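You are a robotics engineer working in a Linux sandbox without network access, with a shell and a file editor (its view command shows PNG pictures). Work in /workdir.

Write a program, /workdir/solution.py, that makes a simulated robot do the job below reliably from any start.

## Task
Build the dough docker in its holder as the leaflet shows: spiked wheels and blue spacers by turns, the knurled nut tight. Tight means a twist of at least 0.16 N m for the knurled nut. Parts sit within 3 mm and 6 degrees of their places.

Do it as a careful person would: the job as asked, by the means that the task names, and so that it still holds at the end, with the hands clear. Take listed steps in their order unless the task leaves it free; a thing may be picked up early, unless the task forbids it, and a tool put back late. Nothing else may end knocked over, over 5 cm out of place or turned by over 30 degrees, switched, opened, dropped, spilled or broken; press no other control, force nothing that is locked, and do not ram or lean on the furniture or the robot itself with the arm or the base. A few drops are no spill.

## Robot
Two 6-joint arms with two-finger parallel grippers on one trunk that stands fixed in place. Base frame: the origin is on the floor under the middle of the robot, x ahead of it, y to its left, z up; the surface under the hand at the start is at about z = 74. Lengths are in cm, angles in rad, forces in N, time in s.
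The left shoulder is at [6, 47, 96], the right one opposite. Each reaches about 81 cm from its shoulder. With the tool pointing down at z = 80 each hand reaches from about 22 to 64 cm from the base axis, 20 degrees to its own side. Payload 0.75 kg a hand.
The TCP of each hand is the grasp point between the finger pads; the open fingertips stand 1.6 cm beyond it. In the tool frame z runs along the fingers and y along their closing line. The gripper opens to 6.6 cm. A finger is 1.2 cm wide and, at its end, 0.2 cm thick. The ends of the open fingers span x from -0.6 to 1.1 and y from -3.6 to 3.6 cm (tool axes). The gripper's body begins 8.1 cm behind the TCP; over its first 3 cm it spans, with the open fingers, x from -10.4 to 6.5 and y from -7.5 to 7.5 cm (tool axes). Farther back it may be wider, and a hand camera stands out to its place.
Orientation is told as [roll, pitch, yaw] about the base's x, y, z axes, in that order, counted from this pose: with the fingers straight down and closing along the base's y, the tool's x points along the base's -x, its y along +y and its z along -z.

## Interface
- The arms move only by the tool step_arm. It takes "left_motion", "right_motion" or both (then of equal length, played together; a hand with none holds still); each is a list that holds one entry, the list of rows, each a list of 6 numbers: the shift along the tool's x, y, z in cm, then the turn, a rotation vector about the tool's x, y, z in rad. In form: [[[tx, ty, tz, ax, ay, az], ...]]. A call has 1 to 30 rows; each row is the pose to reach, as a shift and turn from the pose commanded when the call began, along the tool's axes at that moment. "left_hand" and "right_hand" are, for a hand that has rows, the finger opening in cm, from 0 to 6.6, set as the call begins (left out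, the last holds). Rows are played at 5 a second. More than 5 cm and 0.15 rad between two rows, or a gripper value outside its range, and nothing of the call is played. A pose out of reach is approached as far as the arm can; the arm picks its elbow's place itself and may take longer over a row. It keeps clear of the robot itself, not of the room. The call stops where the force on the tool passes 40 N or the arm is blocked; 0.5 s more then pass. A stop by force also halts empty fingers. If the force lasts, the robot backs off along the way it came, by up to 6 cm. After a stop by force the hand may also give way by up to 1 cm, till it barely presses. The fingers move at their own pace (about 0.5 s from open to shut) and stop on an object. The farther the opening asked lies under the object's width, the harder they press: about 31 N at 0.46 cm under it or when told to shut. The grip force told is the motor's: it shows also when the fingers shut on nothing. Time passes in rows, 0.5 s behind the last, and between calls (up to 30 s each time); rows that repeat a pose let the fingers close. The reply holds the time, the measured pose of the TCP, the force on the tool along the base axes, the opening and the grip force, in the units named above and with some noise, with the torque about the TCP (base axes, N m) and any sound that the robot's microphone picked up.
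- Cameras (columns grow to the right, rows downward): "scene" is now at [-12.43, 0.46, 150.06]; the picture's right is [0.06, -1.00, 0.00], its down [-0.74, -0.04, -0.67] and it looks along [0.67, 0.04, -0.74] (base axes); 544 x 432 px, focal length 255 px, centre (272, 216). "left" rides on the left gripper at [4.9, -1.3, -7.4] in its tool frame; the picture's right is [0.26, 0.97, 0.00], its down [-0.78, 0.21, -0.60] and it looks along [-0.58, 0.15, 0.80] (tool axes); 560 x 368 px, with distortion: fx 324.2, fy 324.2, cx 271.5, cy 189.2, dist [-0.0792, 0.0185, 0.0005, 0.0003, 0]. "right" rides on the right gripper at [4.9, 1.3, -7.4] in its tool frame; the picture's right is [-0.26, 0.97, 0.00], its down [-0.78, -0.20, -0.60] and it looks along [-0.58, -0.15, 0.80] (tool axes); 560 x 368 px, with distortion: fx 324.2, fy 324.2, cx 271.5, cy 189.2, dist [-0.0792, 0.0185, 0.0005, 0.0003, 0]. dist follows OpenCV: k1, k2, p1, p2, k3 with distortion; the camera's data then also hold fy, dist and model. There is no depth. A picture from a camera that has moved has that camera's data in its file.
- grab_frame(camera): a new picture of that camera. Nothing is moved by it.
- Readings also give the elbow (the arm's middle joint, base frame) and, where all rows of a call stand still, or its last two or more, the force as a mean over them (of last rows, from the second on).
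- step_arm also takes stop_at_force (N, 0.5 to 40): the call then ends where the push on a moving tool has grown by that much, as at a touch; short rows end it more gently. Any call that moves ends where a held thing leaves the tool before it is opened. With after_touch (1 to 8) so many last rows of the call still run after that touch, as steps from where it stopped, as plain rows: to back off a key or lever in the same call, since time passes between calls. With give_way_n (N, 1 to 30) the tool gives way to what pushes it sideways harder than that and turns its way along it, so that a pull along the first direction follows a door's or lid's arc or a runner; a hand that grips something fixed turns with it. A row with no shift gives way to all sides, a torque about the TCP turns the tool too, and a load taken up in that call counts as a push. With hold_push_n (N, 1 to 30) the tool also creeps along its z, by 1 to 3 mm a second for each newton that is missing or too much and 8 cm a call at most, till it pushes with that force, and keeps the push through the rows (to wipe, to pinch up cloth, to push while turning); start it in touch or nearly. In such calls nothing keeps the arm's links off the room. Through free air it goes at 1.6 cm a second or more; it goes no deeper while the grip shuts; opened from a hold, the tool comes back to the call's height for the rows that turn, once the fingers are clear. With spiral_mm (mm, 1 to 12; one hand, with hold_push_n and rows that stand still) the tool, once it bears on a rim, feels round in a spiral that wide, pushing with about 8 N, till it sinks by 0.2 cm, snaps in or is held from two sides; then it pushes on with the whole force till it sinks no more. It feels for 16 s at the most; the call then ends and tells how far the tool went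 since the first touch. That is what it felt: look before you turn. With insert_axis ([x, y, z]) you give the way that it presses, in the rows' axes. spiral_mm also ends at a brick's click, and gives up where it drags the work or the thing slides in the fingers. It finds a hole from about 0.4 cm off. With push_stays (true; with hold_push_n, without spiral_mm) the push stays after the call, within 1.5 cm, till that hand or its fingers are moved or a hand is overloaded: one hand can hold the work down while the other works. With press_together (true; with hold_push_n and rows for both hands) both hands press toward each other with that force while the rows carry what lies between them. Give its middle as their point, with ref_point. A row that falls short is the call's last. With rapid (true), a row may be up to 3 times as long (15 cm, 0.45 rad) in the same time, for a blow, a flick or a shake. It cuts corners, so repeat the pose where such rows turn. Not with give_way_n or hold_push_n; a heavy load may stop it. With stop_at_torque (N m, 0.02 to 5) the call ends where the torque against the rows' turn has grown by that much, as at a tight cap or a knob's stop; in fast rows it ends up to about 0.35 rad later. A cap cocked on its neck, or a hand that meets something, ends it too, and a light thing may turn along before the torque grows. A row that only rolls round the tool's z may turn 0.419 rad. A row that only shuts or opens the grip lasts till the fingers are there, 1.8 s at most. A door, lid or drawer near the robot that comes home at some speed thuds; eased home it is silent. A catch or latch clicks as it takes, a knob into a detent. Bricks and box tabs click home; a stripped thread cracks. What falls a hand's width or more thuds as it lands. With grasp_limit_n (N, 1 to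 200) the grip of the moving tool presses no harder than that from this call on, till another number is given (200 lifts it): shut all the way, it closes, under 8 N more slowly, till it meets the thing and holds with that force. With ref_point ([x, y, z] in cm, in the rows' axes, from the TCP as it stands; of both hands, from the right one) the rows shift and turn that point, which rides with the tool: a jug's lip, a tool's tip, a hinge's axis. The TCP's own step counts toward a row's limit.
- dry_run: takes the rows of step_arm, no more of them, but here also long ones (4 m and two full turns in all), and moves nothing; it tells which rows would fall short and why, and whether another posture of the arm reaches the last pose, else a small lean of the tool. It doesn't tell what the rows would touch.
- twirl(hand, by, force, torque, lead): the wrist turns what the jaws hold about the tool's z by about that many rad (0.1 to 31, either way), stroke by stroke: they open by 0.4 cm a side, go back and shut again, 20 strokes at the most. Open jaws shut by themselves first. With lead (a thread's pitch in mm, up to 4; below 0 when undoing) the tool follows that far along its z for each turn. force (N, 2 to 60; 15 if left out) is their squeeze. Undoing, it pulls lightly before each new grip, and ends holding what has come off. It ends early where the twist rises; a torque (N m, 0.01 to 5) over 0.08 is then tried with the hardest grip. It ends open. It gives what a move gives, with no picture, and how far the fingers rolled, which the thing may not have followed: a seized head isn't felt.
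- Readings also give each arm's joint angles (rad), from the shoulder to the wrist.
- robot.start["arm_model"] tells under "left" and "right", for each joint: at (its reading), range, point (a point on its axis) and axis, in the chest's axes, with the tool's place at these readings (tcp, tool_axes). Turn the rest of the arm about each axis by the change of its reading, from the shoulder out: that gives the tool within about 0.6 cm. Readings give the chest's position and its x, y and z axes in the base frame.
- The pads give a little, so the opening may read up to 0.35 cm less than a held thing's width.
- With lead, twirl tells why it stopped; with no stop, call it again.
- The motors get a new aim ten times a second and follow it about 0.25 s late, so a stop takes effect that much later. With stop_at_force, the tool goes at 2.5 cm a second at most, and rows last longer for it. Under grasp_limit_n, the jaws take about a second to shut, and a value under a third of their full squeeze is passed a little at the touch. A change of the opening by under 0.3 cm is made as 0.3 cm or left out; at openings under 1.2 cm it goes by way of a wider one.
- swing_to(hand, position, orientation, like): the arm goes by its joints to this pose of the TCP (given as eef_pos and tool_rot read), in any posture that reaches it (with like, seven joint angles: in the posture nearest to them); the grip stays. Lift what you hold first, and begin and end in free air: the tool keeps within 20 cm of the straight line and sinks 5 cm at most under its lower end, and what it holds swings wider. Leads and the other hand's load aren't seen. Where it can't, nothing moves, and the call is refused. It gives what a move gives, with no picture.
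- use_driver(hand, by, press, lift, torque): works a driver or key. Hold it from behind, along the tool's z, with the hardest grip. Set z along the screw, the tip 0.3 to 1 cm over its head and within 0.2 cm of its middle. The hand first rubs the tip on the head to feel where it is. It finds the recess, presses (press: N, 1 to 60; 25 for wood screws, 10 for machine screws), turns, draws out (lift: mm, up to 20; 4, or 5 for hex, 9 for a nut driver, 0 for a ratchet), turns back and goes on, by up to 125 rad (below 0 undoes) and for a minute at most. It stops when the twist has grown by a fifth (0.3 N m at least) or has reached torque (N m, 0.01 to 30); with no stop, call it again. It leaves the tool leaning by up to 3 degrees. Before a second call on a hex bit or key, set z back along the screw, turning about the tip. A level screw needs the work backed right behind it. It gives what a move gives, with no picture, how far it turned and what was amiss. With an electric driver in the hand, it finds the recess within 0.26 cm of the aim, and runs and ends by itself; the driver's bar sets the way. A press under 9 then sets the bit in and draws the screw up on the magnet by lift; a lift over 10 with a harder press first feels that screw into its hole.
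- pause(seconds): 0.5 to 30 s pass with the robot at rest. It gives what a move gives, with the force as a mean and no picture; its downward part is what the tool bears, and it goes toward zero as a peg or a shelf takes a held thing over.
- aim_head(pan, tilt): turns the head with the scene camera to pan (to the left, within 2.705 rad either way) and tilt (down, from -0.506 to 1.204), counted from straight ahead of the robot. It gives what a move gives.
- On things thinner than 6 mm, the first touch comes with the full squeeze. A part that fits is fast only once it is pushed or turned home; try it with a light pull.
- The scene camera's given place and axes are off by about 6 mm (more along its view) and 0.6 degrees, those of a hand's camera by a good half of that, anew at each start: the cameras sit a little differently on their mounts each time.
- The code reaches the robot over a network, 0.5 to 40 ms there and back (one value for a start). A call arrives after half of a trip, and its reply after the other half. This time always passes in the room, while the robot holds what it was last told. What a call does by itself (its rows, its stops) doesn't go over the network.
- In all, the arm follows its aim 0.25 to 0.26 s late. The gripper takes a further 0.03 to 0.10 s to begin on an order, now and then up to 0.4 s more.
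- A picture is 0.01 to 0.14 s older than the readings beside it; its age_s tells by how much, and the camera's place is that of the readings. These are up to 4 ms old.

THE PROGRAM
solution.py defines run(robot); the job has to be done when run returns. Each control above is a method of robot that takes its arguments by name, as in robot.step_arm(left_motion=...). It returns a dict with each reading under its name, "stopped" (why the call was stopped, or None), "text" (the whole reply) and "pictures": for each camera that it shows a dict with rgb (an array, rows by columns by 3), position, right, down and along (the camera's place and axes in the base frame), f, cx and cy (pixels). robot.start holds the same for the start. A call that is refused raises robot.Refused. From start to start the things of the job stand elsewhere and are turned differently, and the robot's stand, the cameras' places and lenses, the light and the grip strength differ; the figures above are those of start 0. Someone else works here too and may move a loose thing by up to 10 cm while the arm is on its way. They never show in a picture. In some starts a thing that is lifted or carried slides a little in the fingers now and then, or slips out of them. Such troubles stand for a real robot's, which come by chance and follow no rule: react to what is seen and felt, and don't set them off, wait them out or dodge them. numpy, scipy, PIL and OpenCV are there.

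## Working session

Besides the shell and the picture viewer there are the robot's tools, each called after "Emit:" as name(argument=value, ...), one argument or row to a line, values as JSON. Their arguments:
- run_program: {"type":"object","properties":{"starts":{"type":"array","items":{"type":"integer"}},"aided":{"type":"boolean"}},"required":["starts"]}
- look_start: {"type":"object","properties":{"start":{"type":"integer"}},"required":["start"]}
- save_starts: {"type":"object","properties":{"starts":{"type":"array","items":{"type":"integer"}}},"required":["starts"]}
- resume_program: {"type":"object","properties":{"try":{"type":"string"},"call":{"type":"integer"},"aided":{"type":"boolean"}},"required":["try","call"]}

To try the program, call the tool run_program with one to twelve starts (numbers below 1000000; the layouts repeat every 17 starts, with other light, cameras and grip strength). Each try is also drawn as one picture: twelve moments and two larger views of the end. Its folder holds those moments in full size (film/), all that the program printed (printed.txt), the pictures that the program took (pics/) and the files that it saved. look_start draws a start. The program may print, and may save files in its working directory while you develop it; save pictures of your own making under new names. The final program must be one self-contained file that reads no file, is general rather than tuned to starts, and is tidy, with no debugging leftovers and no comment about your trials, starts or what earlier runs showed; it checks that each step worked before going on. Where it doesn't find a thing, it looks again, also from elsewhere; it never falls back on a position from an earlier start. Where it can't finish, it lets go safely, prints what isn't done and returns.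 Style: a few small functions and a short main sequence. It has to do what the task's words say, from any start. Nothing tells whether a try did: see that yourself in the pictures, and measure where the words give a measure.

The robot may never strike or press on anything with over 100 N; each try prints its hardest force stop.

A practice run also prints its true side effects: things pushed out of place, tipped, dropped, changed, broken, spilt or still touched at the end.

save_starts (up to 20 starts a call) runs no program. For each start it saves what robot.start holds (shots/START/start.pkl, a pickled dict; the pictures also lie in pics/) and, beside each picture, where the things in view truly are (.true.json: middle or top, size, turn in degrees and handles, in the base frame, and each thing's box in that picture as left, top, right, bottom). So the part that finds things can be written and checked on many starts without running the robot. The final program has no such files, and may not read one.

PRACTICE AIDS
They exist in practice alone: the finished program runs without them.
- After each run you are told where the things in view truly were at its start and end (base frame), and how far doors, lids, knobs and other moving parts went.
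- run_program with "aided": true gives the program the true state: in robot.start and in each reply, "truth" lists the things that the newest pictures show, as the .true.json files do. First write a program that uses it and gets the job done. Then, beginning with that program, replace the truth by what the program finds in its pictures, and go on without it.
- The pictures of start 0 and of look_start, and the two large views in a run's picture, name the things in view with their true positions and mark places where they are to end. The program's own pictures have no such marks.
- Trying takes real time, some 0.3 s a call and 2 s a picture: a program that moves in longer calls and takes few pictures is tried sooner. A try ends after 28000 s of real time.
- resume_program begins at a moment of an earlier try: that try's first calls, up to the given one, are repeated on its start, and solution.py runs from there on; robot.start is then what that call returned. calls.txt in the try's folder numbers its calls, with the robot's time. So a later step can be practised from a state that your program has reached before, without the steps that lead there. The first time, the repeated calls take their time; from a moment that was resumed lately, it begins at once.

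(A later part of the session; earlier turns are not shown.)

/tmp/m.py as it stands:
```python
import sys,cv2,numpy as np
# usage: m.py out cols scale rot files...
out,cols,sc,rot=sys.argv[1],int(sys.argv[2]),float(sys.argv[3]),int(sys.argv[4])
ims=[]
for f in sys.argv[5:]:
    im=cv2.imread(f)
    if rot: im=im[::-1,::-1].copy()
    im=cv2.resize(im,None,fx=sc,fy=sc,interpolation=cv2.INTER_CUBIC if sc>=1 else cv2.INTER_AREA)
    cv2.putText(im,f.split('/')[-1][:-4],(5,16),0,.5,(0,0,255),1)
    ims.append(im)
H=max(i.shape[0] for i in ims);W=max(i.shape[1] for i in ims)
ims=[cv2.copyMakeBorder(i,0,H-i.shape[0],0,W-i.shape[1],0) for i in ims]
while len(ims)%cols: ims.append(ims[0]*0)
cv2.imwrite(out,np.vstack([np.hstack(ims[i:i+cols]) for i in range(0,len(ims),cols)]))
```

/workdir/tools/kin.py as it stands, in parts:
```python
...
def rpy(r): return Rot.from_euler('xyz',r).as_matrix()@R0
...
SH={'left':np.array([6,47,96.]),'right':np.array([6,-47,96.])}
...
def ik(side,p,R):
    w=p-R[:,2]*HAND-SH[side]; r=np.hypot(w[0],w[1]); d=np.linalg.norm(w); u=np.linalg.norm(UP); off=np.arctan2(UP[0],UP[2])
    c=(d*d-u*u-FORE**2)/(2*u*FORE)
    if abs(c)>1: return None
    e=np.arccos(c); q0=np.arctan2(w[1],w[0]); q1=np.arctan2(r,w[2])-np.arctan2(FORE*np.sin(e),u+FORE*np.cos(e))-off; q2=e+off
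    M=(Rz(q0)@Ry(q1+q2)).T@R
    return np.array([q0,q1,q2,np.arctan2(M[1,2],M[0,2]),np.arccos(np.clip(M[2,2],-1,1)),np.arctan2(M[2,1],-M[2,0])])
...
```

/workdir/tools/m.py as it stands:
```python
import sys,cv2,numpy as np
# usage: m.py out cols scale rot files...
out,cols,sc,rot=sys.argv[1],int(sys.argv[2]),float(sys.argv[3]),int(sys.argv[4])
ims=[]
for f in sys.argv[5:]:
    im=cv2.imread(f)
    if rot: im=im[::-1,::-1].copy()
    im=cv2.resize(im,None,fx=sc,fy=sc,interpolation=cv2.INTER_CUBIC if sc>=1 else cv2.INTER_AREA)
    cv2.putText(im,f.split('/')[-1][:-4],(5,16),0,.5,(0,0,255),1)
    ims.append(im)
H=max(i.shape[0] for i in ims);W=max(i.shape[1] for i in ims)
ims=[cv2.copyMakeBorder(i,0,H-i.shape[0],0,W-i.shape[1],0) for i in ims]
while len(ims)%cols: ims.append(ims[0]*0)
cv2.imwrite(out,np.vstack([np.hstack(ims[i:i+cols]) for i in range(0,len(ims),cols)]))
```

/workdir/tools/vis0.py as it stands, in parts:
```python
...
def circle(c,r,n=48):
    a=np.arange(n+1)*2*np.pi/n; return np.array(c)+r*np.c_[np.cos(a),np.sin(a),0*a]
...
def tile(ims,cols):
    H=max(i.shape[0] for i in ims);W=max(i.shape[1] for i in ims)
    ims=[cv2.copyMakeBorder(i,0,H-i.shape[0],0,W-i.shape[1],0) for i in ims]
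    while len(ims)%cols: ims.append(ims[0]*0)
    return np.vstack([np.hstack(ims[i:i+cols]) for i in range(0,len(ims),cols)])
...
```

View /workdir/v/a.png

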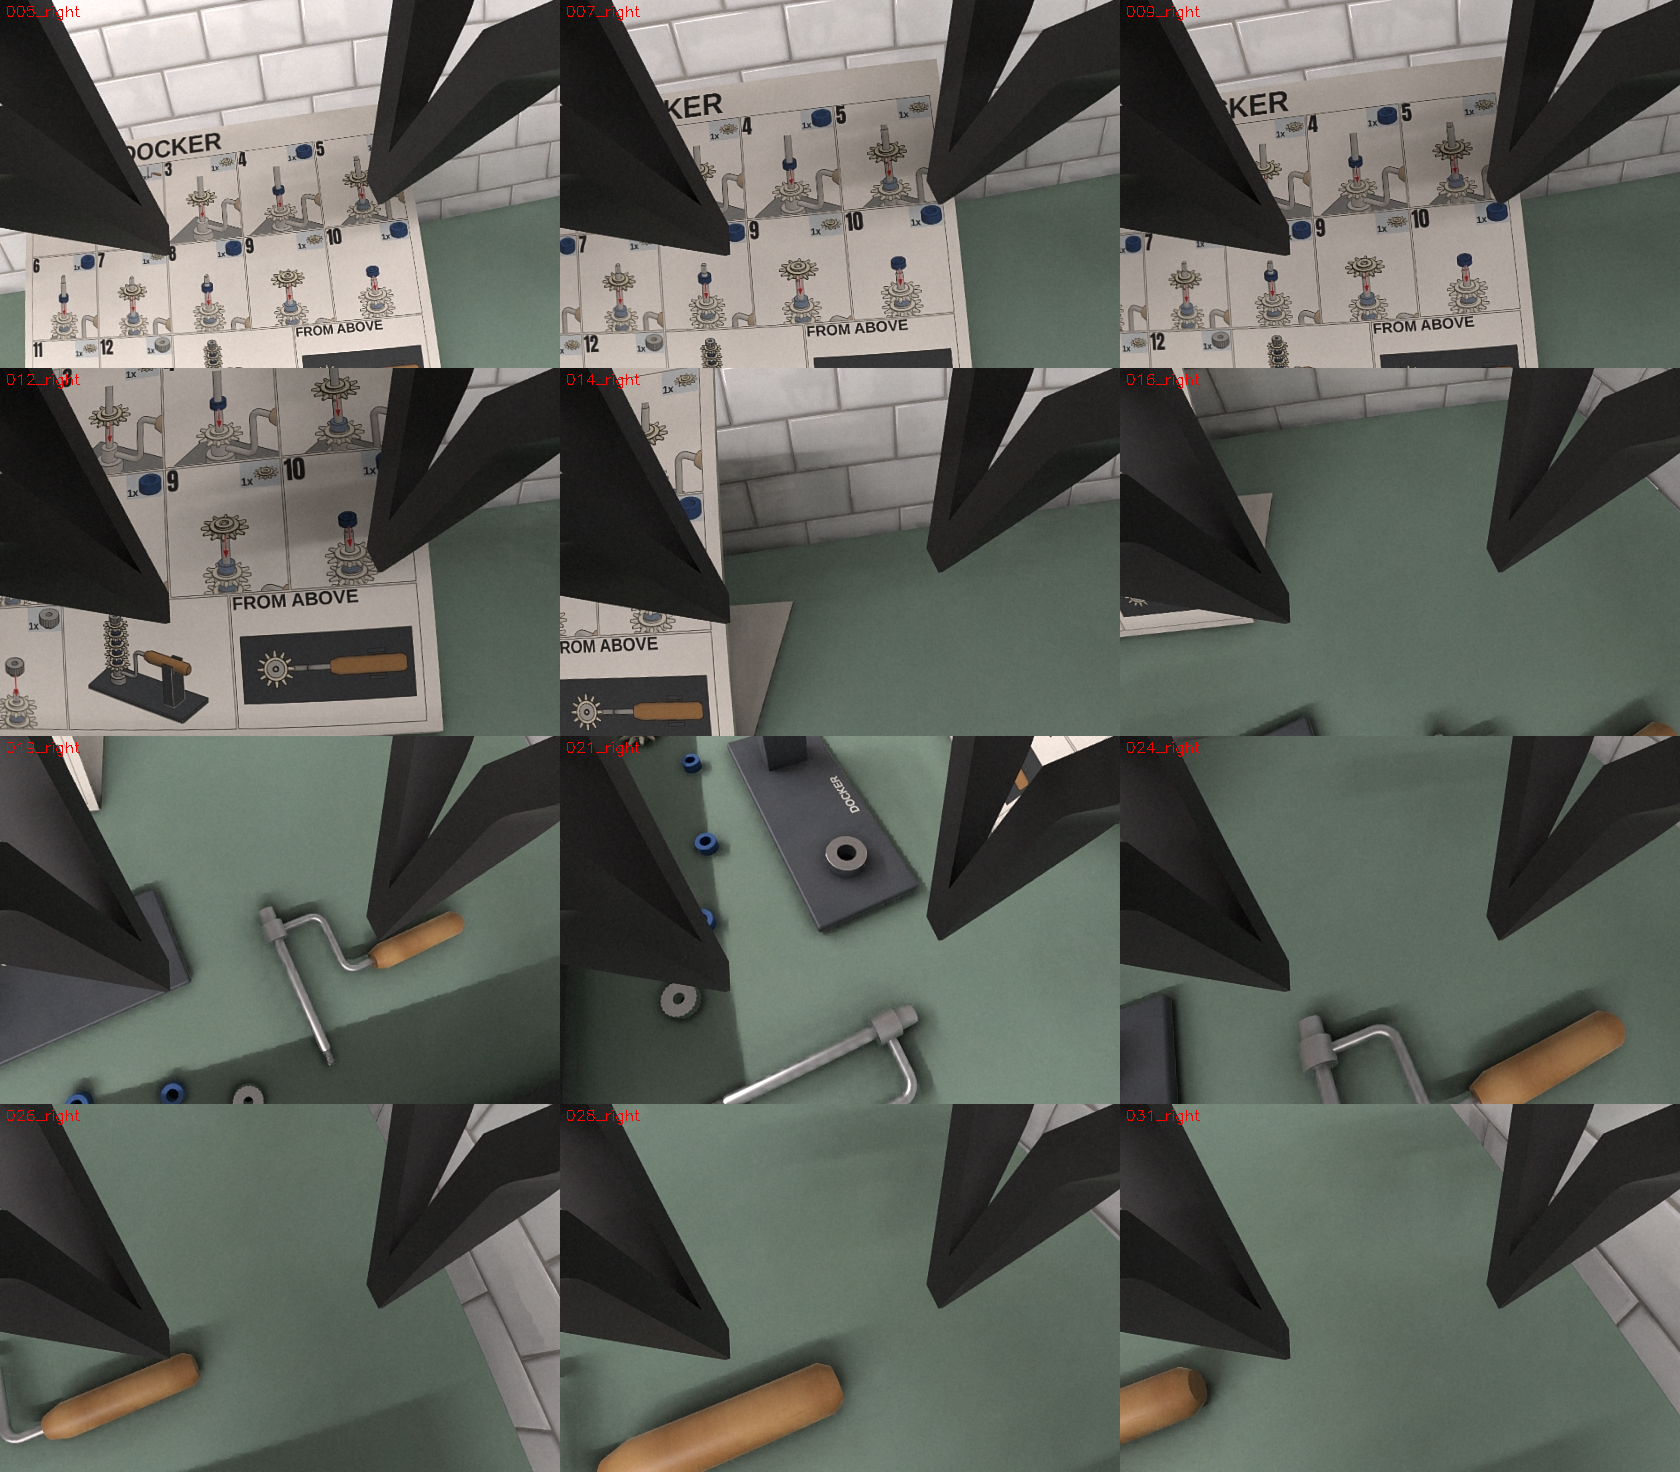

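View /workdir/v/b.png

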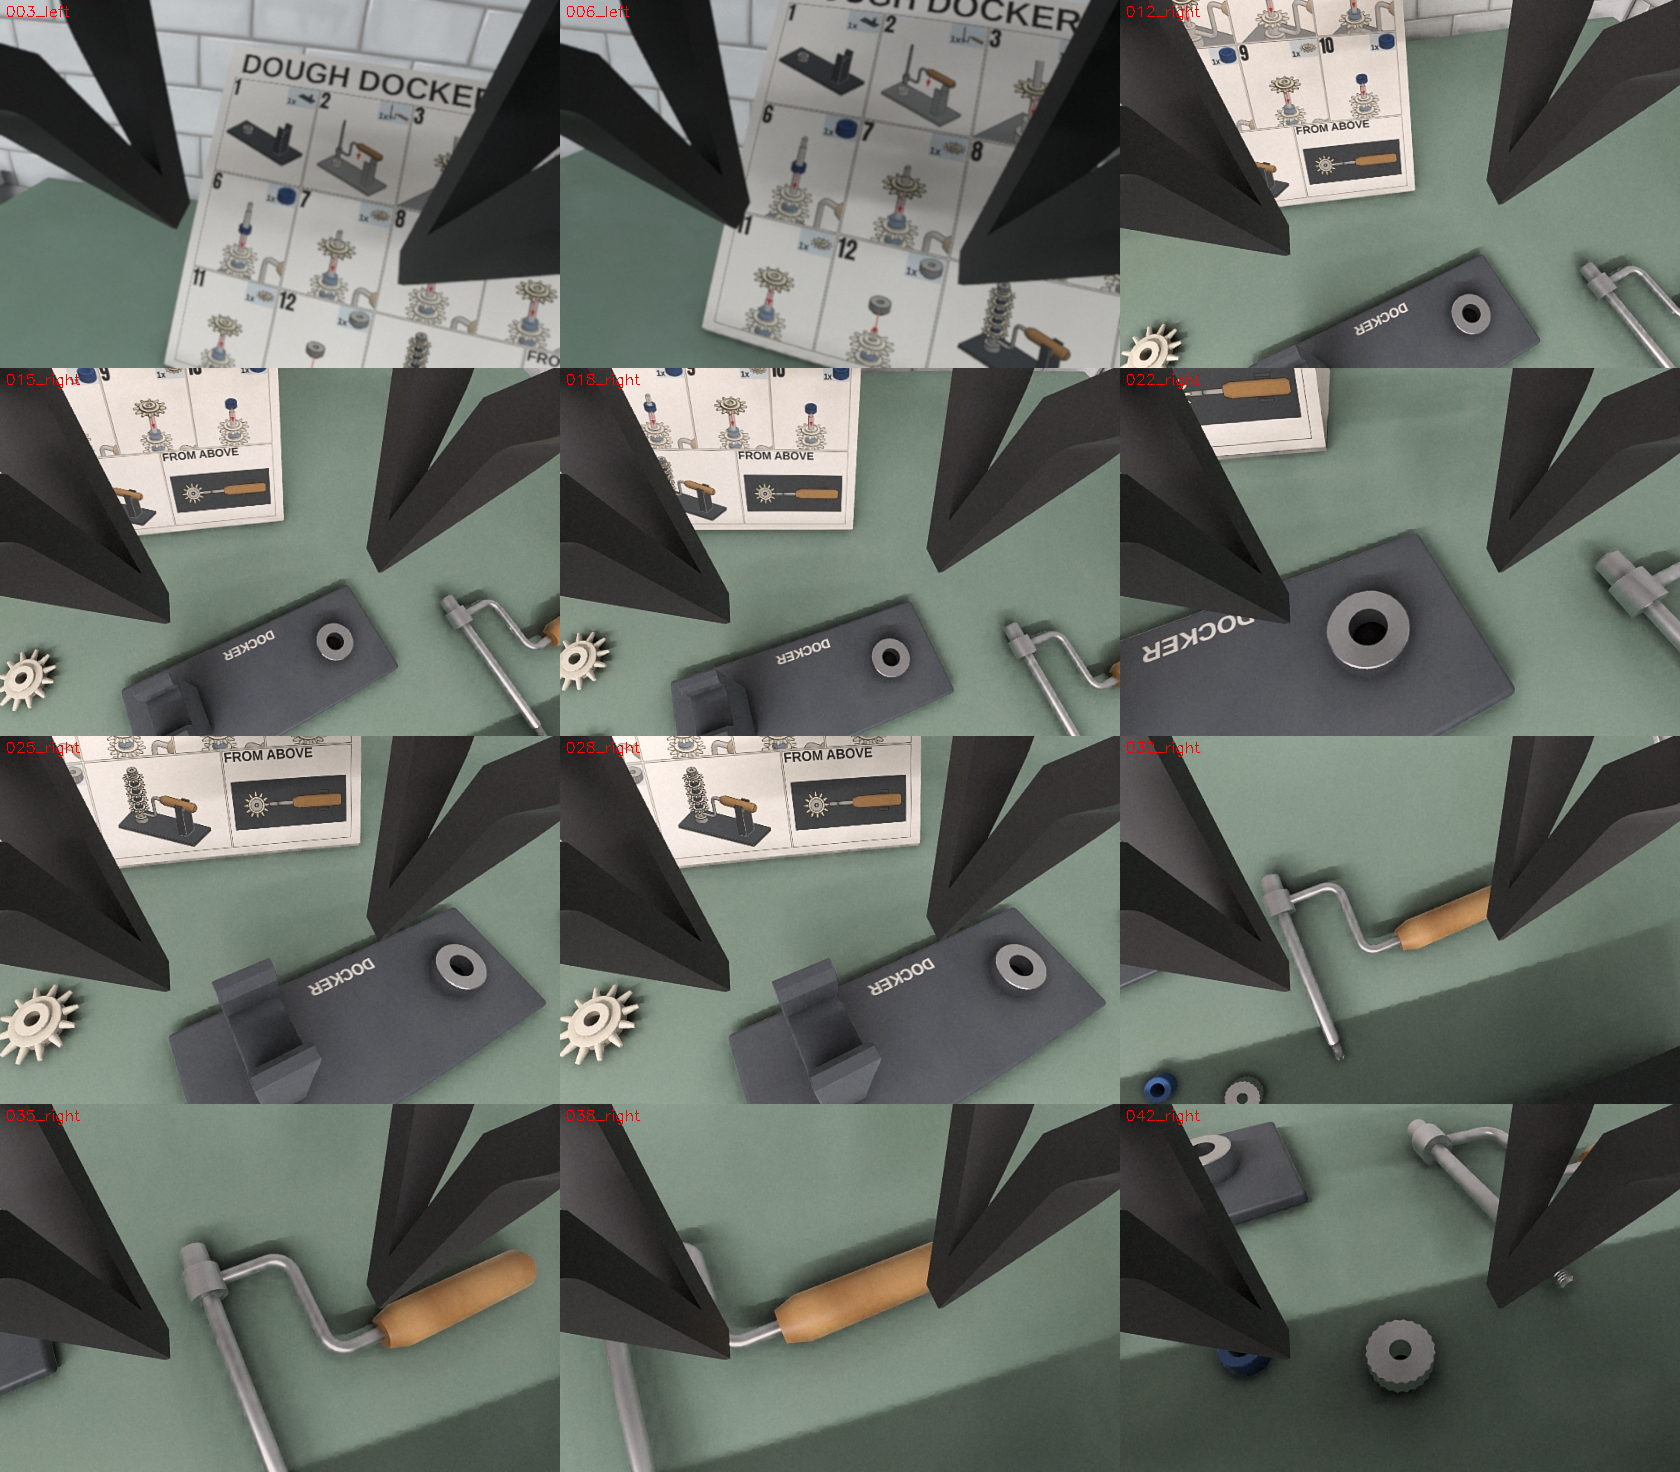

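```bash
cd /workdir; cat > /tmp/lay.py <<'E'
import json,glob,sys
sys.path.insert(0,'tools')
from vis0 import *
def things(s):
    th={}
    for f in glob.glob(f'/workdir/shots/{s}/pics/*.true.json'):
        for t in json.load(open(f))['things']: th[(t['name'],tuple(t['centre']))]=t
    return list(th.values())
if __name__=='__main__':
  ims=[]
  for s in range(17):
    im=np.full((300,420,3),255,np.uint8); P=lambda p:(int(210-p[1]*4),int(340-p[0]*4))
    for sh in((6,47),(6,-47)):
        cv2.circle(im,P(sh),55*4,(200,200,255)); cv2.circle(im,P(sh),65*4,(255,220,200))
    cv2.line(im,P((17,60)),P((17,-60)),(0,0,0))
    for t in things(s):
        c=np.array(t['centre'][:2]); a=np.radians(t['yaw']); u=np.array([np.cos(a),np.sin(a)]); v=np.array([-u[1],u[0]]); sz=t['size']
        if t['name'] in('docker holder','leaflet','docker frame'):
            w=sz[2] if 'frame' in t['name'] else sz[1]
            cv2.polylines(im,[np.array([P(c+u*i*sz[0]/2+v*j*w/2) for i,j in((1,1),(1,-1),(-1,-1),(-1,1))])],True,(0,0,0) if 'hold' in t['name'] else (0,140,255))
            if 'hold' in t['name']:
                so=c-7.5*u; fo=c+7.2*u; cv2.circle(im,P(so),7,(0,0,0))
                print(s,t['yaw'],'socket',so,[round(float(np.hypot(*(so-sh))),1) for sh in((6,47),(6,-47))],'fork',fo,[round(float(np.hypot(*(fo-sh))),1) for sh in((6,47),(6,-47))])
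        else: cv2.circle(im,P(c),int(sz[0]*2),{'spiked wheel':(0,160,0),'wheel spacer':(255,0,0),'knurled nut':(0,0,255)}[t['name']],-1)
    cv2.putText(im,str(s),(5,20),0,.7,(0,0,0),2); ims.append(im)
  cv2.imwrite('v/a.png',tile(ims,4))
E
python3 /tmp/lay.py
python3 - <<'E'
import sys; sys.path.insert(0,'/workdir/tools')
from kin import *
L=pickle.load(open('/workdir/runs/009_start2/log.pkl','rb'))
print(len(L))
for e in L[:70]:
    if e['kind']!='move': continue
    s=e['side']; qm=ik(s,np.array(e['r'][s+'_eef_pos']),rpy(e['r'][s+'_tool_rot'])); qc=ik(s,e['p'],e['R'])
    print(e['r']['clock'],s,e['tag'],np.round(qc*1000),np.round((qm-qc)*1000,1),np.round(np.array(e['r'][s+'_eef_pos'])-e['p'],2))
E
tail -30 runs/009_start2/solution.py
```

```text
0 -112.0 socket [61.71  11.554] [66.0, 80.8] fork [56.203 -2.076] [70.2, 67.4]
1 100.0 socket [ 40.202 -11.986] [68.2, 48.9] fork [37.65   2.491] [54.6, 58.7]
2 -90.0 socket [38.   8.5] [50.1, 64.1] fork [38.  -6.2] [62.1, 51.9]
3 -76.0 socket [51.786 -2.623] [67.5, 63.8] fork [ 55.342 -16.886] [80.7, 57.8]
4 -104.0 socket [58.414  9.377] [64.5, 77.0] fork [54.858 -4.886] [71.3, 64.5]
5 -94.0 socket [46.723  0.982] [61.4, 62.9] fork [ 45.698 -13.682] [72.5, 51.8]
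6 -100.0 socket [60.802  1.486] [71.2, 73.2] fork [ 58.25  -12.991] [79.6, 62.3]
7 -94.0 socket [44.823  6.582] [56.0, 66.2] fork [43.798 -8.082] [66.8, 54.3]
8 -93.0 socket [42.793 -2.81 ] [61.9, 57.5] fork [ 42.023 -17.49 ] [73.9, 46.6]
9 -2.0 socket [43.905  3.462] [57.7, 63.1] fork [58.596  2.949] [68.6, 72.5]
10 71.0 socket [ 45.158 -16.791] [74.9, 49.5] fork [49.944 -2.892] [66.5, 62.3]
11 112.0 socket [54.11  -7.954] [73.0, 62.0] fork [48.603  5.676] [59.4, 67.7]
12 -90.0 socket [51.4  1. ] [64.6, 66.1] fork [ 51.4 -13.7] [75.8, 56.3]
13 91.0 socket [38.431 -7.399] [63.3, 51.2] fork [38.174  7.299] [51.1, 63.1]
14 105.0 socket [ 45.341 -16.744] [74.9, 49.6] fork [41.537 -2.545] [61.0, 56.9]
15 -150.0 socket [53.395 -4.55 ] [70.0, 63.6] fork [ 40.665 -11.9  ] [68.3, 49.3]
16 -77.0 socket [48.413 -2.892] [65.5, 61.2] fork [ 51.72  -17.215] [78.8, 54.6]
109
2.8 right None [ 464. -296. 1949.   -0. 1489.  464.] [-6.8 -1.7  4.9 14.8 -5.  -3.1] [-0.07  0.09 -0.1 ]
4.7 left None [-871.  511. 1170.    0. 1461. -871.] [-1.4  3.5 -4.4  7.1  9.3  1.8] [ 0.    0.11 -0.04]
5.4 left ('tri', 0, 1) [-868.  514. 1173.    3. 1464. -868.] [-3.9 -0.2 -6.3  5.4 -0.4 -1.8] [ 0.03 -0.17  0.2 ]
6.1 left ('tri', 0, 2) [-865.  517. 1176.    6. 1467. -865.] [-6.6  0.1 -8.6  6.6  2.2 -3. ] [-0.05 -0.25  0.25]
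6.8 left ('tri', 0, 3) [-862.  520. 1179.    9. 1470. -862.] [-6.5 -2.3 -8.3  3.4 -1.9 -5.9] [-0.04 -0.35  0.36]
7.5 left ('tri', 0, 4) [-859.  523. 1182.   12. 1473. -859.] [-7.9 -2.8 -9.4  6.3 -2.5 -7.9] [-0.02 -0.38  0.41]
8.3 left ('tri', 0, 5) [-856.  526. 1185.   15. 1476. -856.] [ -4.2  -0.1 -10.2   1.6   1.3  -4.8] [ 0.01 -0.28  0.3 ]
9.2 left ('tri', 0, 6) [-853.  529. 1188.   18. 1479. -853.] [ -7.4  -0.2 -10.3   5.    1.5  -7.7] [-0.05 -0.34  0.31]
9.9 left ('tri', 0, 7) [-850.  532. 1191.   21. 1482. -850.] [ -9.1  -1.4 -12.3   7.4   1.7  -9.9] [-0.05 -0.4   0.43]
10.7 left ('tri', 0, 8) [-847.  535. 1194.   24. 1485. -847.] [ -6.1  -0.5 -12.9   3.3   2.7  -6.5] [ 0.   -0.35  0.39]
11.4 left ('tri', 0, 7) [-850.  532. 1191.   21. 1482. -850.] [ -3.2   3.5 -10.8   6.2   5.7  -3.6] [ 0.07 -0.13  0.15]
12.1 left ('tri', 0, 6) [-853.  529. 1188.   18. 1479. -853.] [-0.8  5.  -5.   5.7  6.4 -0.9] [ 0.05  0.06 -0.09]
12.8 left ('tri', 0, 5) [-856.  526. 1185.   15. 1476. -856.] [ 2.9  8.1 -2.4  6.7  8.8  3.1] [ 0.12  0.28 -0.32]
13.6 left ('tri', 0, 4) [-859.  523. 1182.   12. 1473. -859.] [ 4.4 11.9 -2.6  7.2  5.7  2.7] [ 0.23  0.29 -0.5 ]
14.3 left ('tri', 0, 3) [-862.  520. 1179.    9. 1470. -862.] [ 5.7 14.4  0.1  7.5  6.5  4.2] [ 0.23  0.39 -0.7 ]
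15.0 left ('tri', 0, 2) [-865.  517. 1176.    6. 1467. -865.] [ 4.3 18.4 -0.1  9.2  6.1  0.8] [ 0.21  0.36 -0.9 ]
15.7 left ('tri', 0, 1) [-868.  514. 1173.    3. 1464. -868.] [ 2.9 20.1  1.5 11.9  5.4 -0.7] [ 0.18  0.37 -1.03]
16.4 left ('tri', 0, 0) [-871.  511. 1170.    0. 1461. -871.] [ 3.6 22.6  3.6 10.  -0.6  0.5] [ 0.23  0.31 -1.23]
17.1 left ('tri', 0, -1) [-874.  508. 1167.   -3. 1458. -874.] [ 5.1 23.   3.5  8.  -0.8  3.5] [ 0.27  0.32 -1.25]
17.9 left ('tri', 0, -2) [-877.  505. 1164.   -6. 1455. -877.] [ 4.8 23.5 -0.8  8.2  2.6  2.5] [ 0.29  0.29 -1.15]
18.6 left ('tri', 0, -3) [-880.  502. 1161.   -9. 1452. -880.] [ 2.2 25.5 -0.2 10.   6.   0.1] [ 0.17  0.29 -1.27]
19.3 left ('tri', 0, -4) [-883.  499. 1158.  -12. 1449. -883.] [ 4.1 24.9  3.3  9.4  4.8  2.4] [ 0.2   0.38 -1.35]
20.1 left ('tri', 0, -5) [-886.  496. 1155.  -15. 1446. -886.] [ 3.3 26.7 -4.4  8.1  6.4  1.1] [ 0.24  0.21 -1.21]
20.8 left ('tri', 0, -6) [-889.  493. 1152.  -18. 1443. -889.] [ 1.6 26.2  0.8 10.2  6.3 -0.5] [ 0.14  0.27 -1.35]
21.5 left ('tri', 0, -7) [-892.  490. 1149.  -21. 1440. -892.] [ 3.6 27.3 -1.   8.3  8.3  0.1] [ 0.2   0.31 -1.36]
22.2 left ('tri', 0, -8) [-895.  487. 1146.  -24. 1437. -895.] [ 4.2 29.3 -2.5  9.8 11.6  0.8] [ 0.23  0.36 -1.42]
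22.9 left ('tri', 0, -7) [-892.  490. 1149.  -21. 1440. -892.] [ 1.4 21.7 -6.1  6.3 -1.1 -1.6] [ 0.27 -0.02 -0.91]
23.7 left ('tri', 0, -6) [-889.  493. 1152.  -18. 1443. -889.] [-2.2 18.9 -9.2  5.1 -0.5 -5.4] [ 0.14 -0.19 -0.67]
24.4 left ('tri', 0, -5) [-886.  496. 1155.  -15. 1446. -886.] [ -5.3  16.3 -11.7   4.9   2.4  -9. ] [ 0.01 -0.29 -0.46]
25.2 left ('tri', 0, -4) [-883.  499. 1158.  -12. 1449. -883.] [-5.5 12.1 -7.6  5.6 -1.9 -9.6] [ 0.01 -0.27 -0.38]
25.9 left ('tri', 0, -3) [-880.  502. 1161.   -9. 1452. -880.] [-4.  10.1 -8.3  3.8 -0.2 -7.4] [ 0.03 -0.23 -0.25]
26.6 left ('tri', 0, -2) [-877.  505. 1164.   -6. 1455. -877.] [-5.   7.6 -8.7  2.2  6.6 -7.6] [-0.11 -0.18 -0.12]
27.3 left ('tri', 0, -1) [-874.  508. 1167.   -3. 1458. -874.] [ -8.1   3.5 -10.2   7.9   2.6 -10.5] [-0.07 -0.3   0.13]
28.1 left ('tri', 0, 0) [-871.  511. 1170.    0. 1461. -871.] [-7.4 -0.1 -6.8  4.4 -1.9 -7.8] [-0.09 -0.33  0.21]
30.6 left ('pause', 0, 0) [-871.  511. 1170.    0. 1461. -871.] [-6.2  1.5 -8.2  5.4  2.2 -6.8] [-0.06 -0.24  0.17]
33.1 left ('pause', 0, 1) [-871.  511. 1170.    0. 1461. -871.] [-5.2  2.3 -8.5  3.9  3.  -5.6] [-0.05 -0.22  0.14]
35.6 left ('pause', 0, 2) [-871.  511. 1170.    0. 1461. -871.] [-5.4  3.  -8.9  5.2  4.3 -6. ] [-0.05 -0.2   0.12]
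41.8 left None [-1037.   524.  1351.   375.   818.  2168.] [ 5.8  0.4 -8.6  4.6  3.1 -2.7] [0.43 0.09 0.3 ]
42.5 left ('tri', 1, 1) [-1034.   527.  1354.   378.   821.  2171.] [ 2.7 -1.5 -9.   2.   2.5 -1.6] [ 0.26 -0.06  0.41]
43.2 left ('tri', 1, 2) [-1031.   530.  1357.   381.   824.  2174.] [-0.9 -0.5 -7.6  4.1  2.4 -5.3] [ 0.1  -0.14  0.31]
43.9 left ('tri', 1, 3) [-1028.   533.  1360.   384.   827.  2177.] [ -3.9   0.8 -11.8  -0.5   6.8  -4.8] [-0.06 -0.28  0.33]
44.6 left ('tri', 1, 4) [-1025.   536.  1363.   387.   830.  2180.] [-6.9 -0.4 -8.6 12.3  2.  -9.6] [-0.05 -0.33  0.39]
45.3 left ('tri', 1, 5) [-1022.   539.  1366.   390.   833.  2183.] [-5.  -2.3 -5.6  7.7 -0.  -6.5] [-0.05 -0.27  0.38]
46.0 left ('tri', 1, 6) [-1019.   542.  1369.   393.   836.  2186.] [-3.5 -1.1 -7.5  5.3  0.4 -5.4] [ 0.01 -0.26  0.36]
46.8 left ('tri', 1, 7) [-1016.   545.  1372.   396.   839.  2189.] [ -4.2  -1.  -10.    4.3   2.8  -4.8] [-0.   -0.31  0.43]
47.5 left ('tri', 1, 8) [-1013.   548.  1375.   399.   842.  2192.] [ -3.9  -0.6 -10.5   0.2   5.7  -0.3] [-0.05 -0.28  0.38]
48.3 left ('tri', 1, 7) [-1016.   545.  1372.   396.   839.  2189.] [-0.7  3.1 -6.8 10.4  6.3  1.4] [ 0.16 -0.    0.09]
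49.2 left ('tri', 1, 6) [-1019.   542.  1369.   393.   836.  2186.] [ 2.1  4.8 -1.5 11.7  5.7  1.6] [ 0.22  0.23 -0.2 ]
49.9 left ('tri', 1, 5) [-1022.   539.  1366.   390.   833.  2183.] [5.5 8.  1.3 9.3 2.8 5.1] [ 0.31  0.35 -0.47]
50.6 left ('tri', 1, 4) [-1025.   536.  1363.   387.   830.  2180.] [ 7.  11.8  2.9  8.7  5.3  2.3] [ 0.34  0.5  -0.77]
51.3 left ('tri', 1, 3) [-1028.   533.  1360.   384.   827.  2177.] [ 3.9 13.4  1.9 10.1  8.6 -1.6] [ 0.21  0.44 -0.85]
52.0 left ('tri', 1, 2) [-1031.   530.  1357.   381.   824.  2174.] [ 5.8 16.9 -1.  11.1 12.5  1.8] [ 0.32  0.52 -0.97]
52.7 left ('tri', 1, 1) [-1034.   527.  1354.   378.   821.  2171.] [ 4.5 20.5  1.  13.   9.3  3.9] [ 0.27  0.48 -1.22]
53.6 left ('tri', 1, 0) [-1037.   524.  1351.   375.   818.  2168.] [ 2.5 22.8 -1.  15.9 10.5 -3.1] [ 0.24  0.41 -1.27]
54.5 left ('tri', 1, -1) [-1040.   521.  1348.   372.   815.  2165.] [ 1.4 24.   3.6 18.7  4.2 -9.9] [ 0.19  0.38 -1.45]
55.2 left ('tri', 1, -2) [-1043.   518.  1345.   369.   812.  2162.] [ 4.9 26.6  3.9 11.3  9.4 -4.4] [ 0.23  0.56 -1.7 ]
55.9 left ('tri', 1, -3) [-1046.   515.  1342.   366.   809.  2159.] [ 1.9 25.7  4.7 15.6  8.2 -4.9] [ 0.15  0.46 -1.65]
56.6 left ('tri', 1, -4) [-1049.   512.  1339.   363.   806.  2156.] [ 4.4 25.8  7.2 14.3  9.4 -2.8] [ 0.22  0.61 -1.78]
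57.3 left ('tri', 1, -5) [-1052.   509.  1336.   360.   803.  2153.] [ 3.1 25.8  5.3 12.7  8.4 -1.7] [ 0.17  0.49 -1.71]
58.0 left ('tri', 1, -6) [-1055.   506.  1333.   357.   800.  2150.] [ 5.5 25.2  3.9 10.7  9.   0.8] [ 0.28  0.53 -1.64]
58.7 left ('tri', 1, -7) [-1058.   503.  1330.   354.   797.  2147.] [ 7.1 26.5  4.5  6.8  7.9  4.3] [ 0.32  0.55 -1.76]
59.4 left ('tri', 1, -8) [-1061.   500.  1327.   351.   794.  2144.] [ 6.1 25.8  5.1  7.1  9.9  4.2] [ 0.26  0.56 -1.77]
60.1 left ('tri', 1, -7) [-1058.   503.  1330.   354.   797.  2147.] [ 1.7 22.4  1.1  5.1  4.8  2.1] [ 0.1   0.22 -1.37]
60.9 left ('tri', 1, -6) [-1055.   506.  1333.   357.   800.  2150.] [-1.8 20.2 -4.1  3.8  7.1 -2.4] [-0.04  0.03 -1.06]
61.6 left ('tri', 1, -5) [-1052.   509.  1336.   360.   803.  2153.] [-4.  16.  -3.5 12.7  2.5 -4.5] [-0.02 -0.07 -0.76]
62.3 left ('tri', 1, -4) [-1049.   512.  1339.   363.   806.  2156.] [-4.2 14.3 -8.   2.6  6.7  2.8] [-0.11 -0.16 -0.57]
63.0 left ('tri', 1, -3) [-1046.   515.  1342.   366.   809.  2159.] [-6.9  9.6 -7.1 11.7  3.8 -7. ] [-0.12 -0.24 -0.26]
63.7 left ('tri', 1, -2) [-1043.   518.  1345.   369.   812.  2162.] [ -2.8   7.7 -10.5   1.8   6.3   4.6] [-0.02 -0.19 -0.09]
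64.4 left ('tri', 1, -1) [-1040.   521.  1348.   372.   815.  2165.] [ -5.7   4.7 -11.   12.9   5.2  -6. ] [ 0.   -0.26  0.17]
65.1 left ('tri', 1, 0) [-1037.   524.  1351.   375.   818.  2168.] [-6.6  2.1 -6.9 10.6  1.4 -7.8] [-0.1  -0.29  0.18]
        return s.play(poses,hand,**kw)
    def goj(s,p,R,hand=None,hold=2,**kw):
        a=ik(s.side,s.p,s.R); b=ik(s.side,np.array(p,float),R)
        n=1
        while True:
            poses=[fk(s.side,a+(b-a)*i/n) for i in range(n+1)]
            if all(np.linalg.norm(x[0]-y[0])<4.5 and Rot.from_matrix(x[1].T@y[1]).magnitude()<0.14 for x,y in zip(poses,poses[1:])): break
            n+=1
        poses=poses[1:]+[poses[-1]]*hold
        for i in range(0,len(poses),30): r=s.play(poses[i:i+30],hand,**kw)
        return r
    def pic(s,tag=None):
        r=s.r.grab_frame(camera=s.side)
        LOG.append(dict(kind='pic',side=s.side,tag=tag,pic=r['pictures'][s.side],truth=r.get('truth'),p=s.p,R=s.R,r={k:v for k,v in s.last.items() if k not in('pictures','text')}))
        return r['pictures'][s.side]
def lean(az,tilt,spin):
    "tool pointing down, tipped by tilt toward azimuth az, spun about its z"
    return Rz(az)@Ry(-tilt)@R0@Rz(spin)
def run(robot):
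    L=Arm(robot,'left'); Rr=Arm(robot,'right')
    Rr.goj([30,-35,104],rpy([0,0,0]))
    for k,(p,R) in enumerate([([38,9,96],rpy([0,0,0])),([40,0,93],lean(-0.5,0.55,2.9)),([30,25,80],rpy([0,0,0]))]):
        print(ok('left',np.array(p,float),R),ik('left',np.array(p,float),R))
        L.goj(p,R); q=ik('left',L.p,L.R)
        seq=list(range(1,9))+list(range(7,-9,-1))+list(range(-7,1))
        for i in seq:
            L.play([fk('left',q+i*0.003)],tag=('tri',k,i))
        for i in range(3):
            L.last=robot.pause(seconds=2); LOG.append(dict(kind='move',side='left',p=L.p,R=L.R,tag=('pause',k,i),r={k:v for k,v in L.last.items() if k not in('pictures','text')}))
    save()
```

View /workdir/v/a.png

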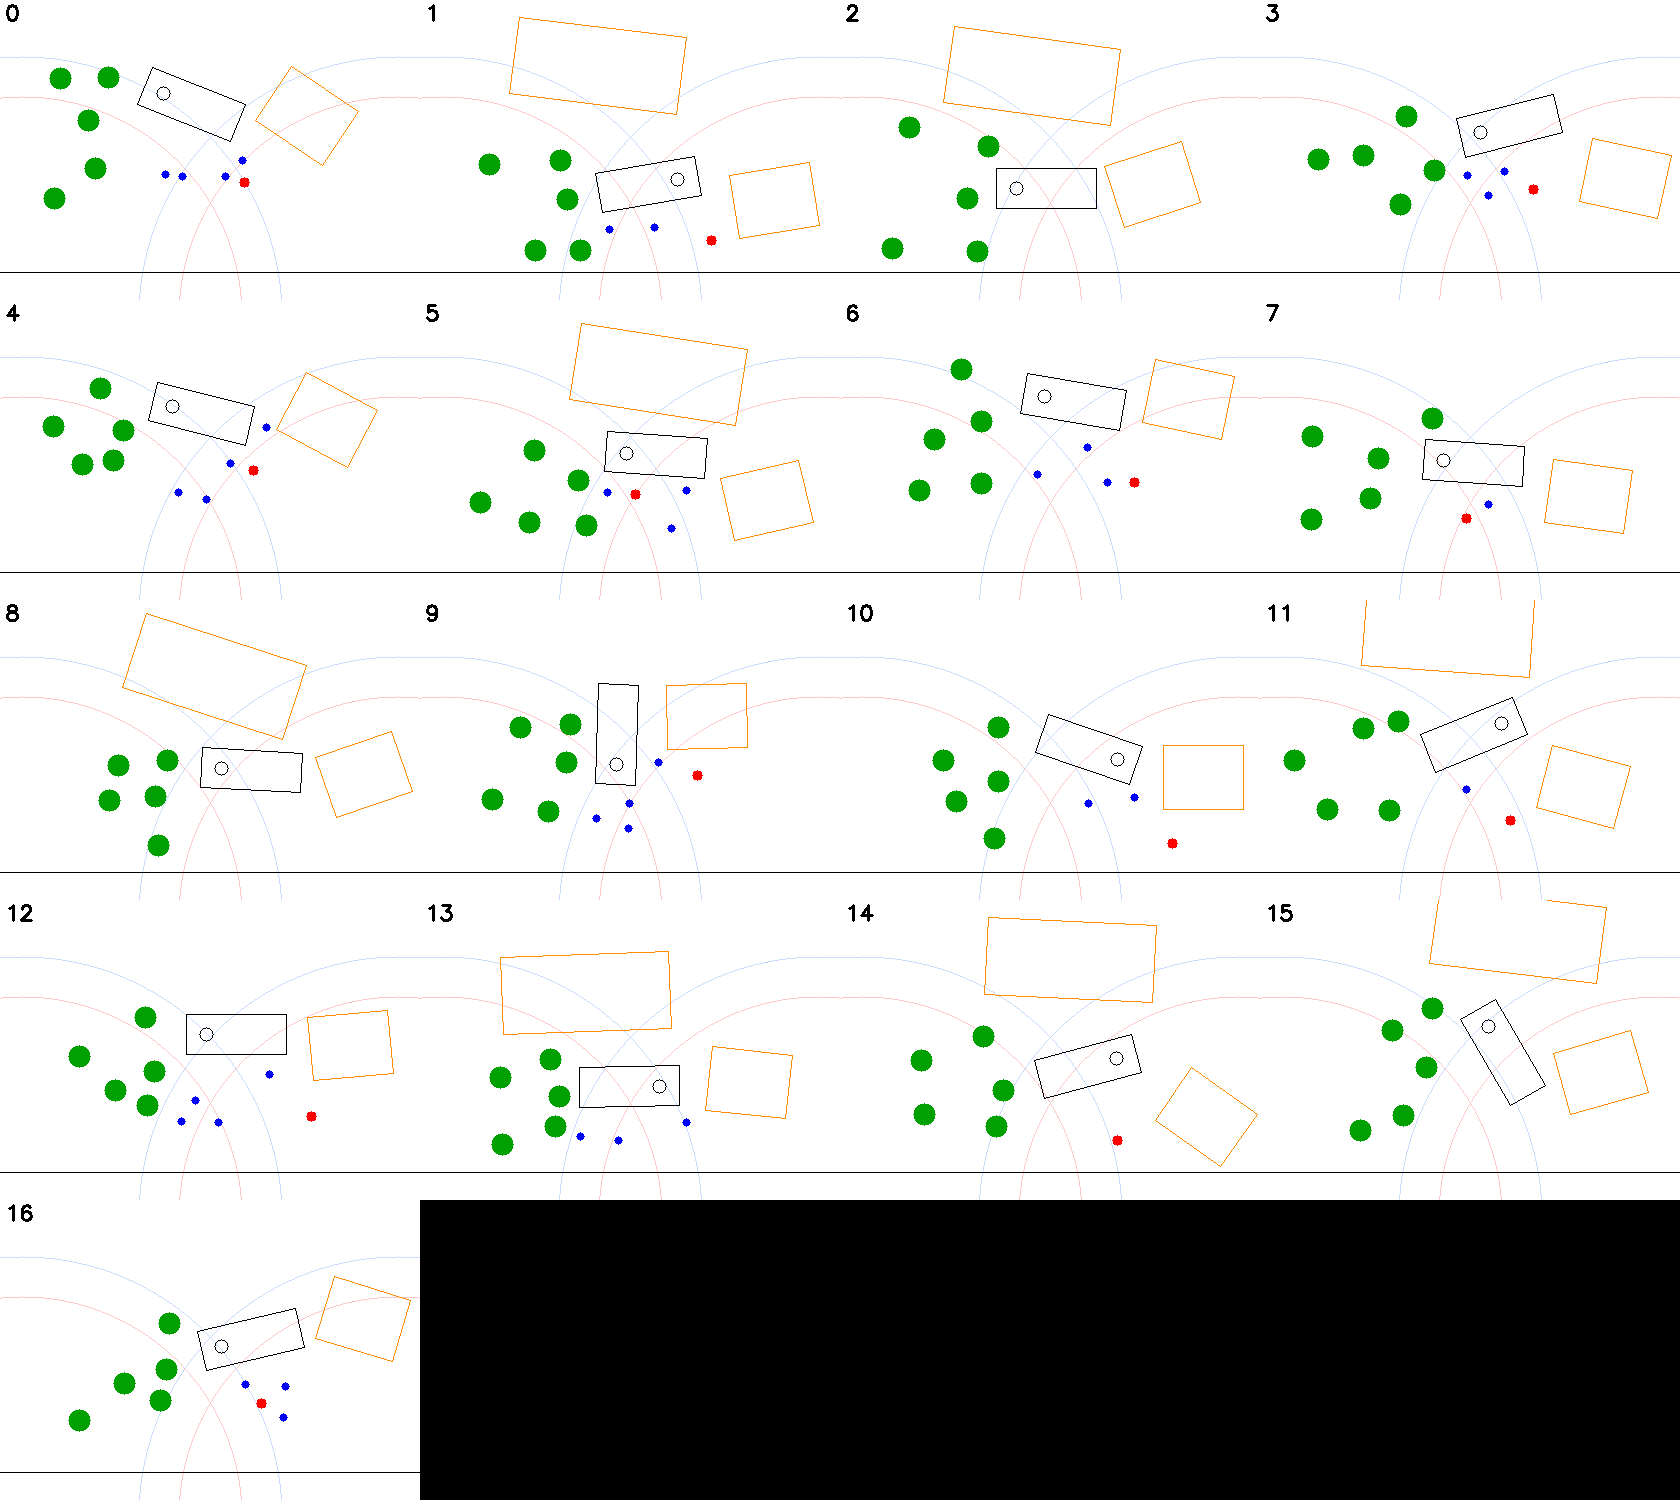

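```bash
cd /workdir; python3 - <<'E'
import sys; sys.path.insert(0,'/workdir/tools')
from kin import *
L=pickle.load(open('/workdir/runs/009_start2/log.pkl','rb'))
for e in L[72::3]:
    s=e['side']; qm=ik(s,np.array(e['r'][s+'_eef_pos']),rpy(e['r'][s+'_tool_rot'])); qc=ik(s,e['p'],e['R'])
    print(e['tag'],np.round(qc*1000),np.round((qm-qc)*1000,1))
for st in (2,13):
  L=pickle.load(open(f'/workdir/runs/010_start{st}/log.pkl','rb'))
  for side in('left','right'):
    prev=None; rows=[]
    for e in L:
        if e['kind']!='move' or e['side']!=side: continue
        s=side; p=np.array(e['r'][s+'_eef_pos']); qm=ik(s,p,rpy(e['r'][s+'_tool_rot'])); qc=ik(s,e['p'],e['R'])
        if prev is not None: rows.append((np.hypot(*(p-SH[s])[:2]),qc,np.sign(qc-prev)*(abs(qc-prev)>.04),(qm-qc)*1000))
        prev=qc
    print(st,side)
    for j in range(6):
        for sg in(1,-1):
            v=[(int(r[0]),int(round(r[3][j]))) for r in rows if r[2][j]==sg]
            print('  j',j,sg,sorted(v) if j in(1,2) else [x[1] for x in v])
E
cat runs/009_start2/calls.txt | head -5; cat runs/004_start1/pics/035_right.json | head -c 900
```

```text
('pause', 1, 2) [-1037.   524.  1351.   375.   818.  2168.] [-4.6  1.9  0.  12.3 -1.  -7.7]
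('tri', 2, 2) [-736.  275. 2200.    6.  685. -736.] [ -5.6   5.2 -10.5   8.4  -1.8  -8.8]
('tri', 2, 5) [-727.  284. 2209.   15.  694. -727.] [ -0.8  -4.6 -11.8   3.7   0.4  -3.1]
('tri', 2, 8) [-718.  293. 2218.   24.  703. -718.] [ -4.3  -8.  -10.5   2.3  -0.9  -7.1]
('tri', 2, 5) [-727.  284. 2209.   15.  694. -727.] [ 5.1  2.3 -2.6  8.2  8.3 -7.3]
('tri', 2, 2) [-736.  275. 2200.    6.  685. -736.] [ 6.1 10.1  3.2  9.7  2.9  1.1]
('tri', 2, -1) [-745.  266. 2191.   -3.  676. -745.] [ 6.8 11.   0.4  7.2  9.5 -1.4]
('tri', 2, -4) [-754.  257. 2182.  -12.  667. -754.] [ 3.2  9.4  1.3 13.4  6.8 -2.8]
('tri', 2, -7) [-763.  248. 2173.  -21.  658. -763.] [ 4.7 11.8  0.2 12.4  9.4 -7.2]
('tri', 2, -6) [-760.  251. 2176.  -18.  661. -760.] [-0.   3.  -3.3  1.1  2.2 -2.3]
('tri', 2, -3) [-751.  260. 2185.   -9.  670. -751.] [ -1.2  -5.9 -10.5   5.1   2.5  -6.8]
('tri', 2, 0) [-742.  269. 2194.   -0.  679. -742.] [ -7.2  -7.7 -14.5   6.7   4.3  -8.3]
('pause', 2, 2) [-742.  269. 2194.   -0.  679. -742.] [ -5.1  -6.2 -12.4   7.    6.4  -7.5]
2 left
  j 0 1 [-6, -3, -1, 2, 2, -4, 2]
  j 0 -1 [-1, 2, -1, 1, -3]
  j 1 1 [(49, -9), (49, 6), (51, -1), (52, 3), (55, 10), (57, 2), (57, 6), (59, 11)]
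  j 1 -1 [(20, 1), (44, 18), (45, 16), (47, 24), (48, 23), (50, 28), (54, 23), (56, 31), (58, 36)]
  j 2 1 [(20, -4), (44, -8), (45, -5), (47, -13), (48, -14), (49, -12), (50, -18), (54, -14), (56, -10), (58, -22), (58, -17), (58, -14)]
  j 2 -1 [(49, -3), (49, 18), (51, 4), (52, -7), (55, -10), (57, -6), (57, 1), (57, 8), (58, -2), (59, -8)]
  j 3 1 [8, 3, 9, 7, 9]
  j 3 -1 [32, 10, 17, 9, 10, 3, 6, 12, -7]
  j 4 1 [8, -8, 2, 5, 8, 1, 4, 6, 4, 7]
  j 4 -1 [3, 12, 8, 4, 4, 4, 9, 6, 5, 7, 9]
  j 5 1 [-26, -5, -16, -2, -13, -5, -7, -6, -11, -6, 1]
  j 5 -1 [0, 2, -2, 8, 12]
2 right
  j 0 1 [-4, 1, 2, 0, -1, 5]
  j 0 -1 [0, 3, 0, 4, -1, 0, 4]
  j 1 1 [(45, -12), (49, -15), (49, -9), (52, -7), (52, -1), (54, -13), (55, -12), (56, -7), (56, -6), (57, 1)]
  j 1 -1 [(43, 7), (45, 12), (49, 11), (54, 15)]
  j 2 1 [(43, 1), (45, -7), (49, 0), (52, -8), (54, -6), (54, -6), (54, -3)]
  j 2 -1 [(45, 13), (49, 12), (49, 20), (52, -2), (52, 6), (53, 13), (54, 10), (54, 16), (55, 13), (55, 15), (56, 0), (56, 4), (57, -9)]
  j 3 1 [-2, 4, 4, 1, 3, -5, 3]
  j 3 -1 [5, 0, 2, 1, -2]
  j 4 1 [4, 1, -12, 5, -5, -2, -5, 8, -2, -5]
  j 4 -1 [-4, -3, 0, -4, 4, 4, 7]
  j 5 1 [-3, -9, -8, 2, -7, -8, -6, -4, -9, -13, -6, -10, -12]
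  j 5 -1 [2, 2, -2, 9, -1, 3, 6, 3]
13 left
  j 0 1 [1, -4, 2, 1, 5, -4, 17]
  j 0 -1 [-2, 1, 2, 4, -1]
  j 1 1 [(50, -4), (50, 3), (52, -3), (53, -4), (56, 10), (58, -5), (58, 6), (60, -3)]
  j 1 -1 [(20, -1), (44, 10), (46, 10), (48, 19), (49, 15), (49, 25), (51, 24), (55, 26), (57, 26), (59, 28)]
  j 2 1 [(20, -2), (44, -4), (46, -1), (48, -12), (49, -14), (49, -11), (51, -19), (55, -15), (57, -12), (58, -16), (59, -31), (59, -25), (59, -20), (59, -11)]
  j 2 -1 [(50, -8), (50, 2), (52, 2), (53, 4), (56, -28), (58, -15), (58, -13), (58, -9), (58, -9), (58, 13), (59, -8), (60, 8)]
  j 3 1 [2, 1, 2, -1, 2]
  j 3 -1 [0, 8, 5, 3, 5, -1, 3, 1, -11]
  j 4 1 [22, 6, 3, 7, 0, 9, 1, 2, 10, 7]
  j 4 -1 [2, 10, 13, 7, 4, 3, 10, 6, 4, 12, 11]
  j 5 1 [0, -4, -8, -7, -8, -13, -7, -6, -4, -3, -11, -5]
  j 5 -1 [2, 7, 2, 3, 4, 32]
13 right
  j 0 1 [-3, 1, 4, 2, -3, 4]
  j 0 -1 [1, 6, 1, 6, -1, 2, 7]
  j 1 1 [(44, -14), (48, -12), (48, -10), (51, -2), (51, -1), (54, -9), (55, -5), (56, -8), (56, 1), (60, 8)]
  j 1 -1 [(42, 11), (44, 12), (49, 17), (53, 16)]
  j 2 1 [(42, -3), (44, -6), (49, -5), (52, -3), (53, -7), (53, -7), (53, 2)]
  j 2 -1 [(44, 15), (48, 8), (48, 12), (51, -2), (51, 3), (53, 18), (54, 8), (54, 9), (54, 11), (55, 1), (56, -7), (56, 12), (60, -22)]
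  j 3 1 [-3, -2, 1, -4, 4, -6, -7]
  j 3 -1 [2, 0, 0, -1, -6, 2]
  j 4 1 [3, -7, 5, 5, -4, -4, 8, -5, -5]
  j 4 -1 [4, 1, 6, 0, 0, 17, 1, -1, -2]
  j 5 1 [-8, -4, -4, -6, -7, 0, -7, -10, -1, -4, 1, -4]
  j 5 -1 [6, 1, 8, -2, 11, 6, 8, 10, 6]
1 2.8 s step_arm
2 4.7 s step_arm
3 5.4 s step_arm
4 6.1 s step_arm
5 6.8 s step_arm
{"position": [32.55, -27.96, 92.68], "right": [0.2447, 0.9681, -0.0546], "down": [0.914, -0.2115, 0.3462], "along": [0.3236, -0.1346, -0.9366], "f": 324.2, "cx": 271.5, "cy": 189.2, "fy": 324.2, "dist": [-0.0792, 0.0185, 0.0005, 0.0003, 0], "model": "radial", "age_s": 0.052}
```

```bash
cd /workdir; python3 - <<'E'
import sys; sys.path.insert(0,'/workdir/tools')
import cv2,numpy as np
from vis0 import tile
def crop(f,x0,x1,y0,y1,s):
    im=cv2.imread(f)[::-1,::-1][y0:y1,x0:x1]; return cv2.resize(im,None,fx=s,fy=s,interpolation=cv2.INTER_CUBIC)
a=crop('runs/004_start1/pics/035_right.png',160,560,120,330,4)
b=crop('runs/004_start1/pics/042_right.png',220,480,0,300,3)
c=crop('runs/004_start1/pics/025_right.png',0,110,230,340,6)
cv2.imwrite('v/a.png',tile([a,tile([b,c],2)],1))
E
ls runs/004_start1/pics/*.png runs/005_start1/pics/*.png | head -40; python3 tools/m.py v/b.png 3 1 1 runs/004_start1/pics/045_right.png runs/005_start1/pics/0{02,04,07,10,17}_left.png
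```

```text
runs/004_start1/pics/000_left.png
runs/004_start1/pics/000_right.png
runs/004_start1/pics/000_scene.png
runs/004_start1/pics/003_left.png
runs/004_start1/pics/006_left.png
runs/004_start1/pics/012_right.png
runs/004_start1/pics/015_right.png
runs/004_start1/pics/018_right.png
runs/004_start1/pics/022_right.png
runs/004_start1/pics/025_right.png
runs/004_start1/pics/028_right.png
runs/004_start1/pics/032_right.png
runs/004_start1/pics/035_right.png
runs/004_start1/pics/038_right.png
runs/004_start1/pics/042_right.png
runs/004_start1/pics/045_right.png
runs/005_start1/pics/000_left.png
runs/005_start1/pics/000_right.png
runs/005_start1/pics/000_scene.png
runs/005_start1/pics/002_left.png
runs/005_start1/pics/004_left.png
runs/005_start1/pics/007_left.png
runs/005_start1/pics/010_left.png
runs/005_start1/pics/016_scene.png
runs/005_start1/pics/017_left.png
runs/005_start1/pics/022_scene.png
```

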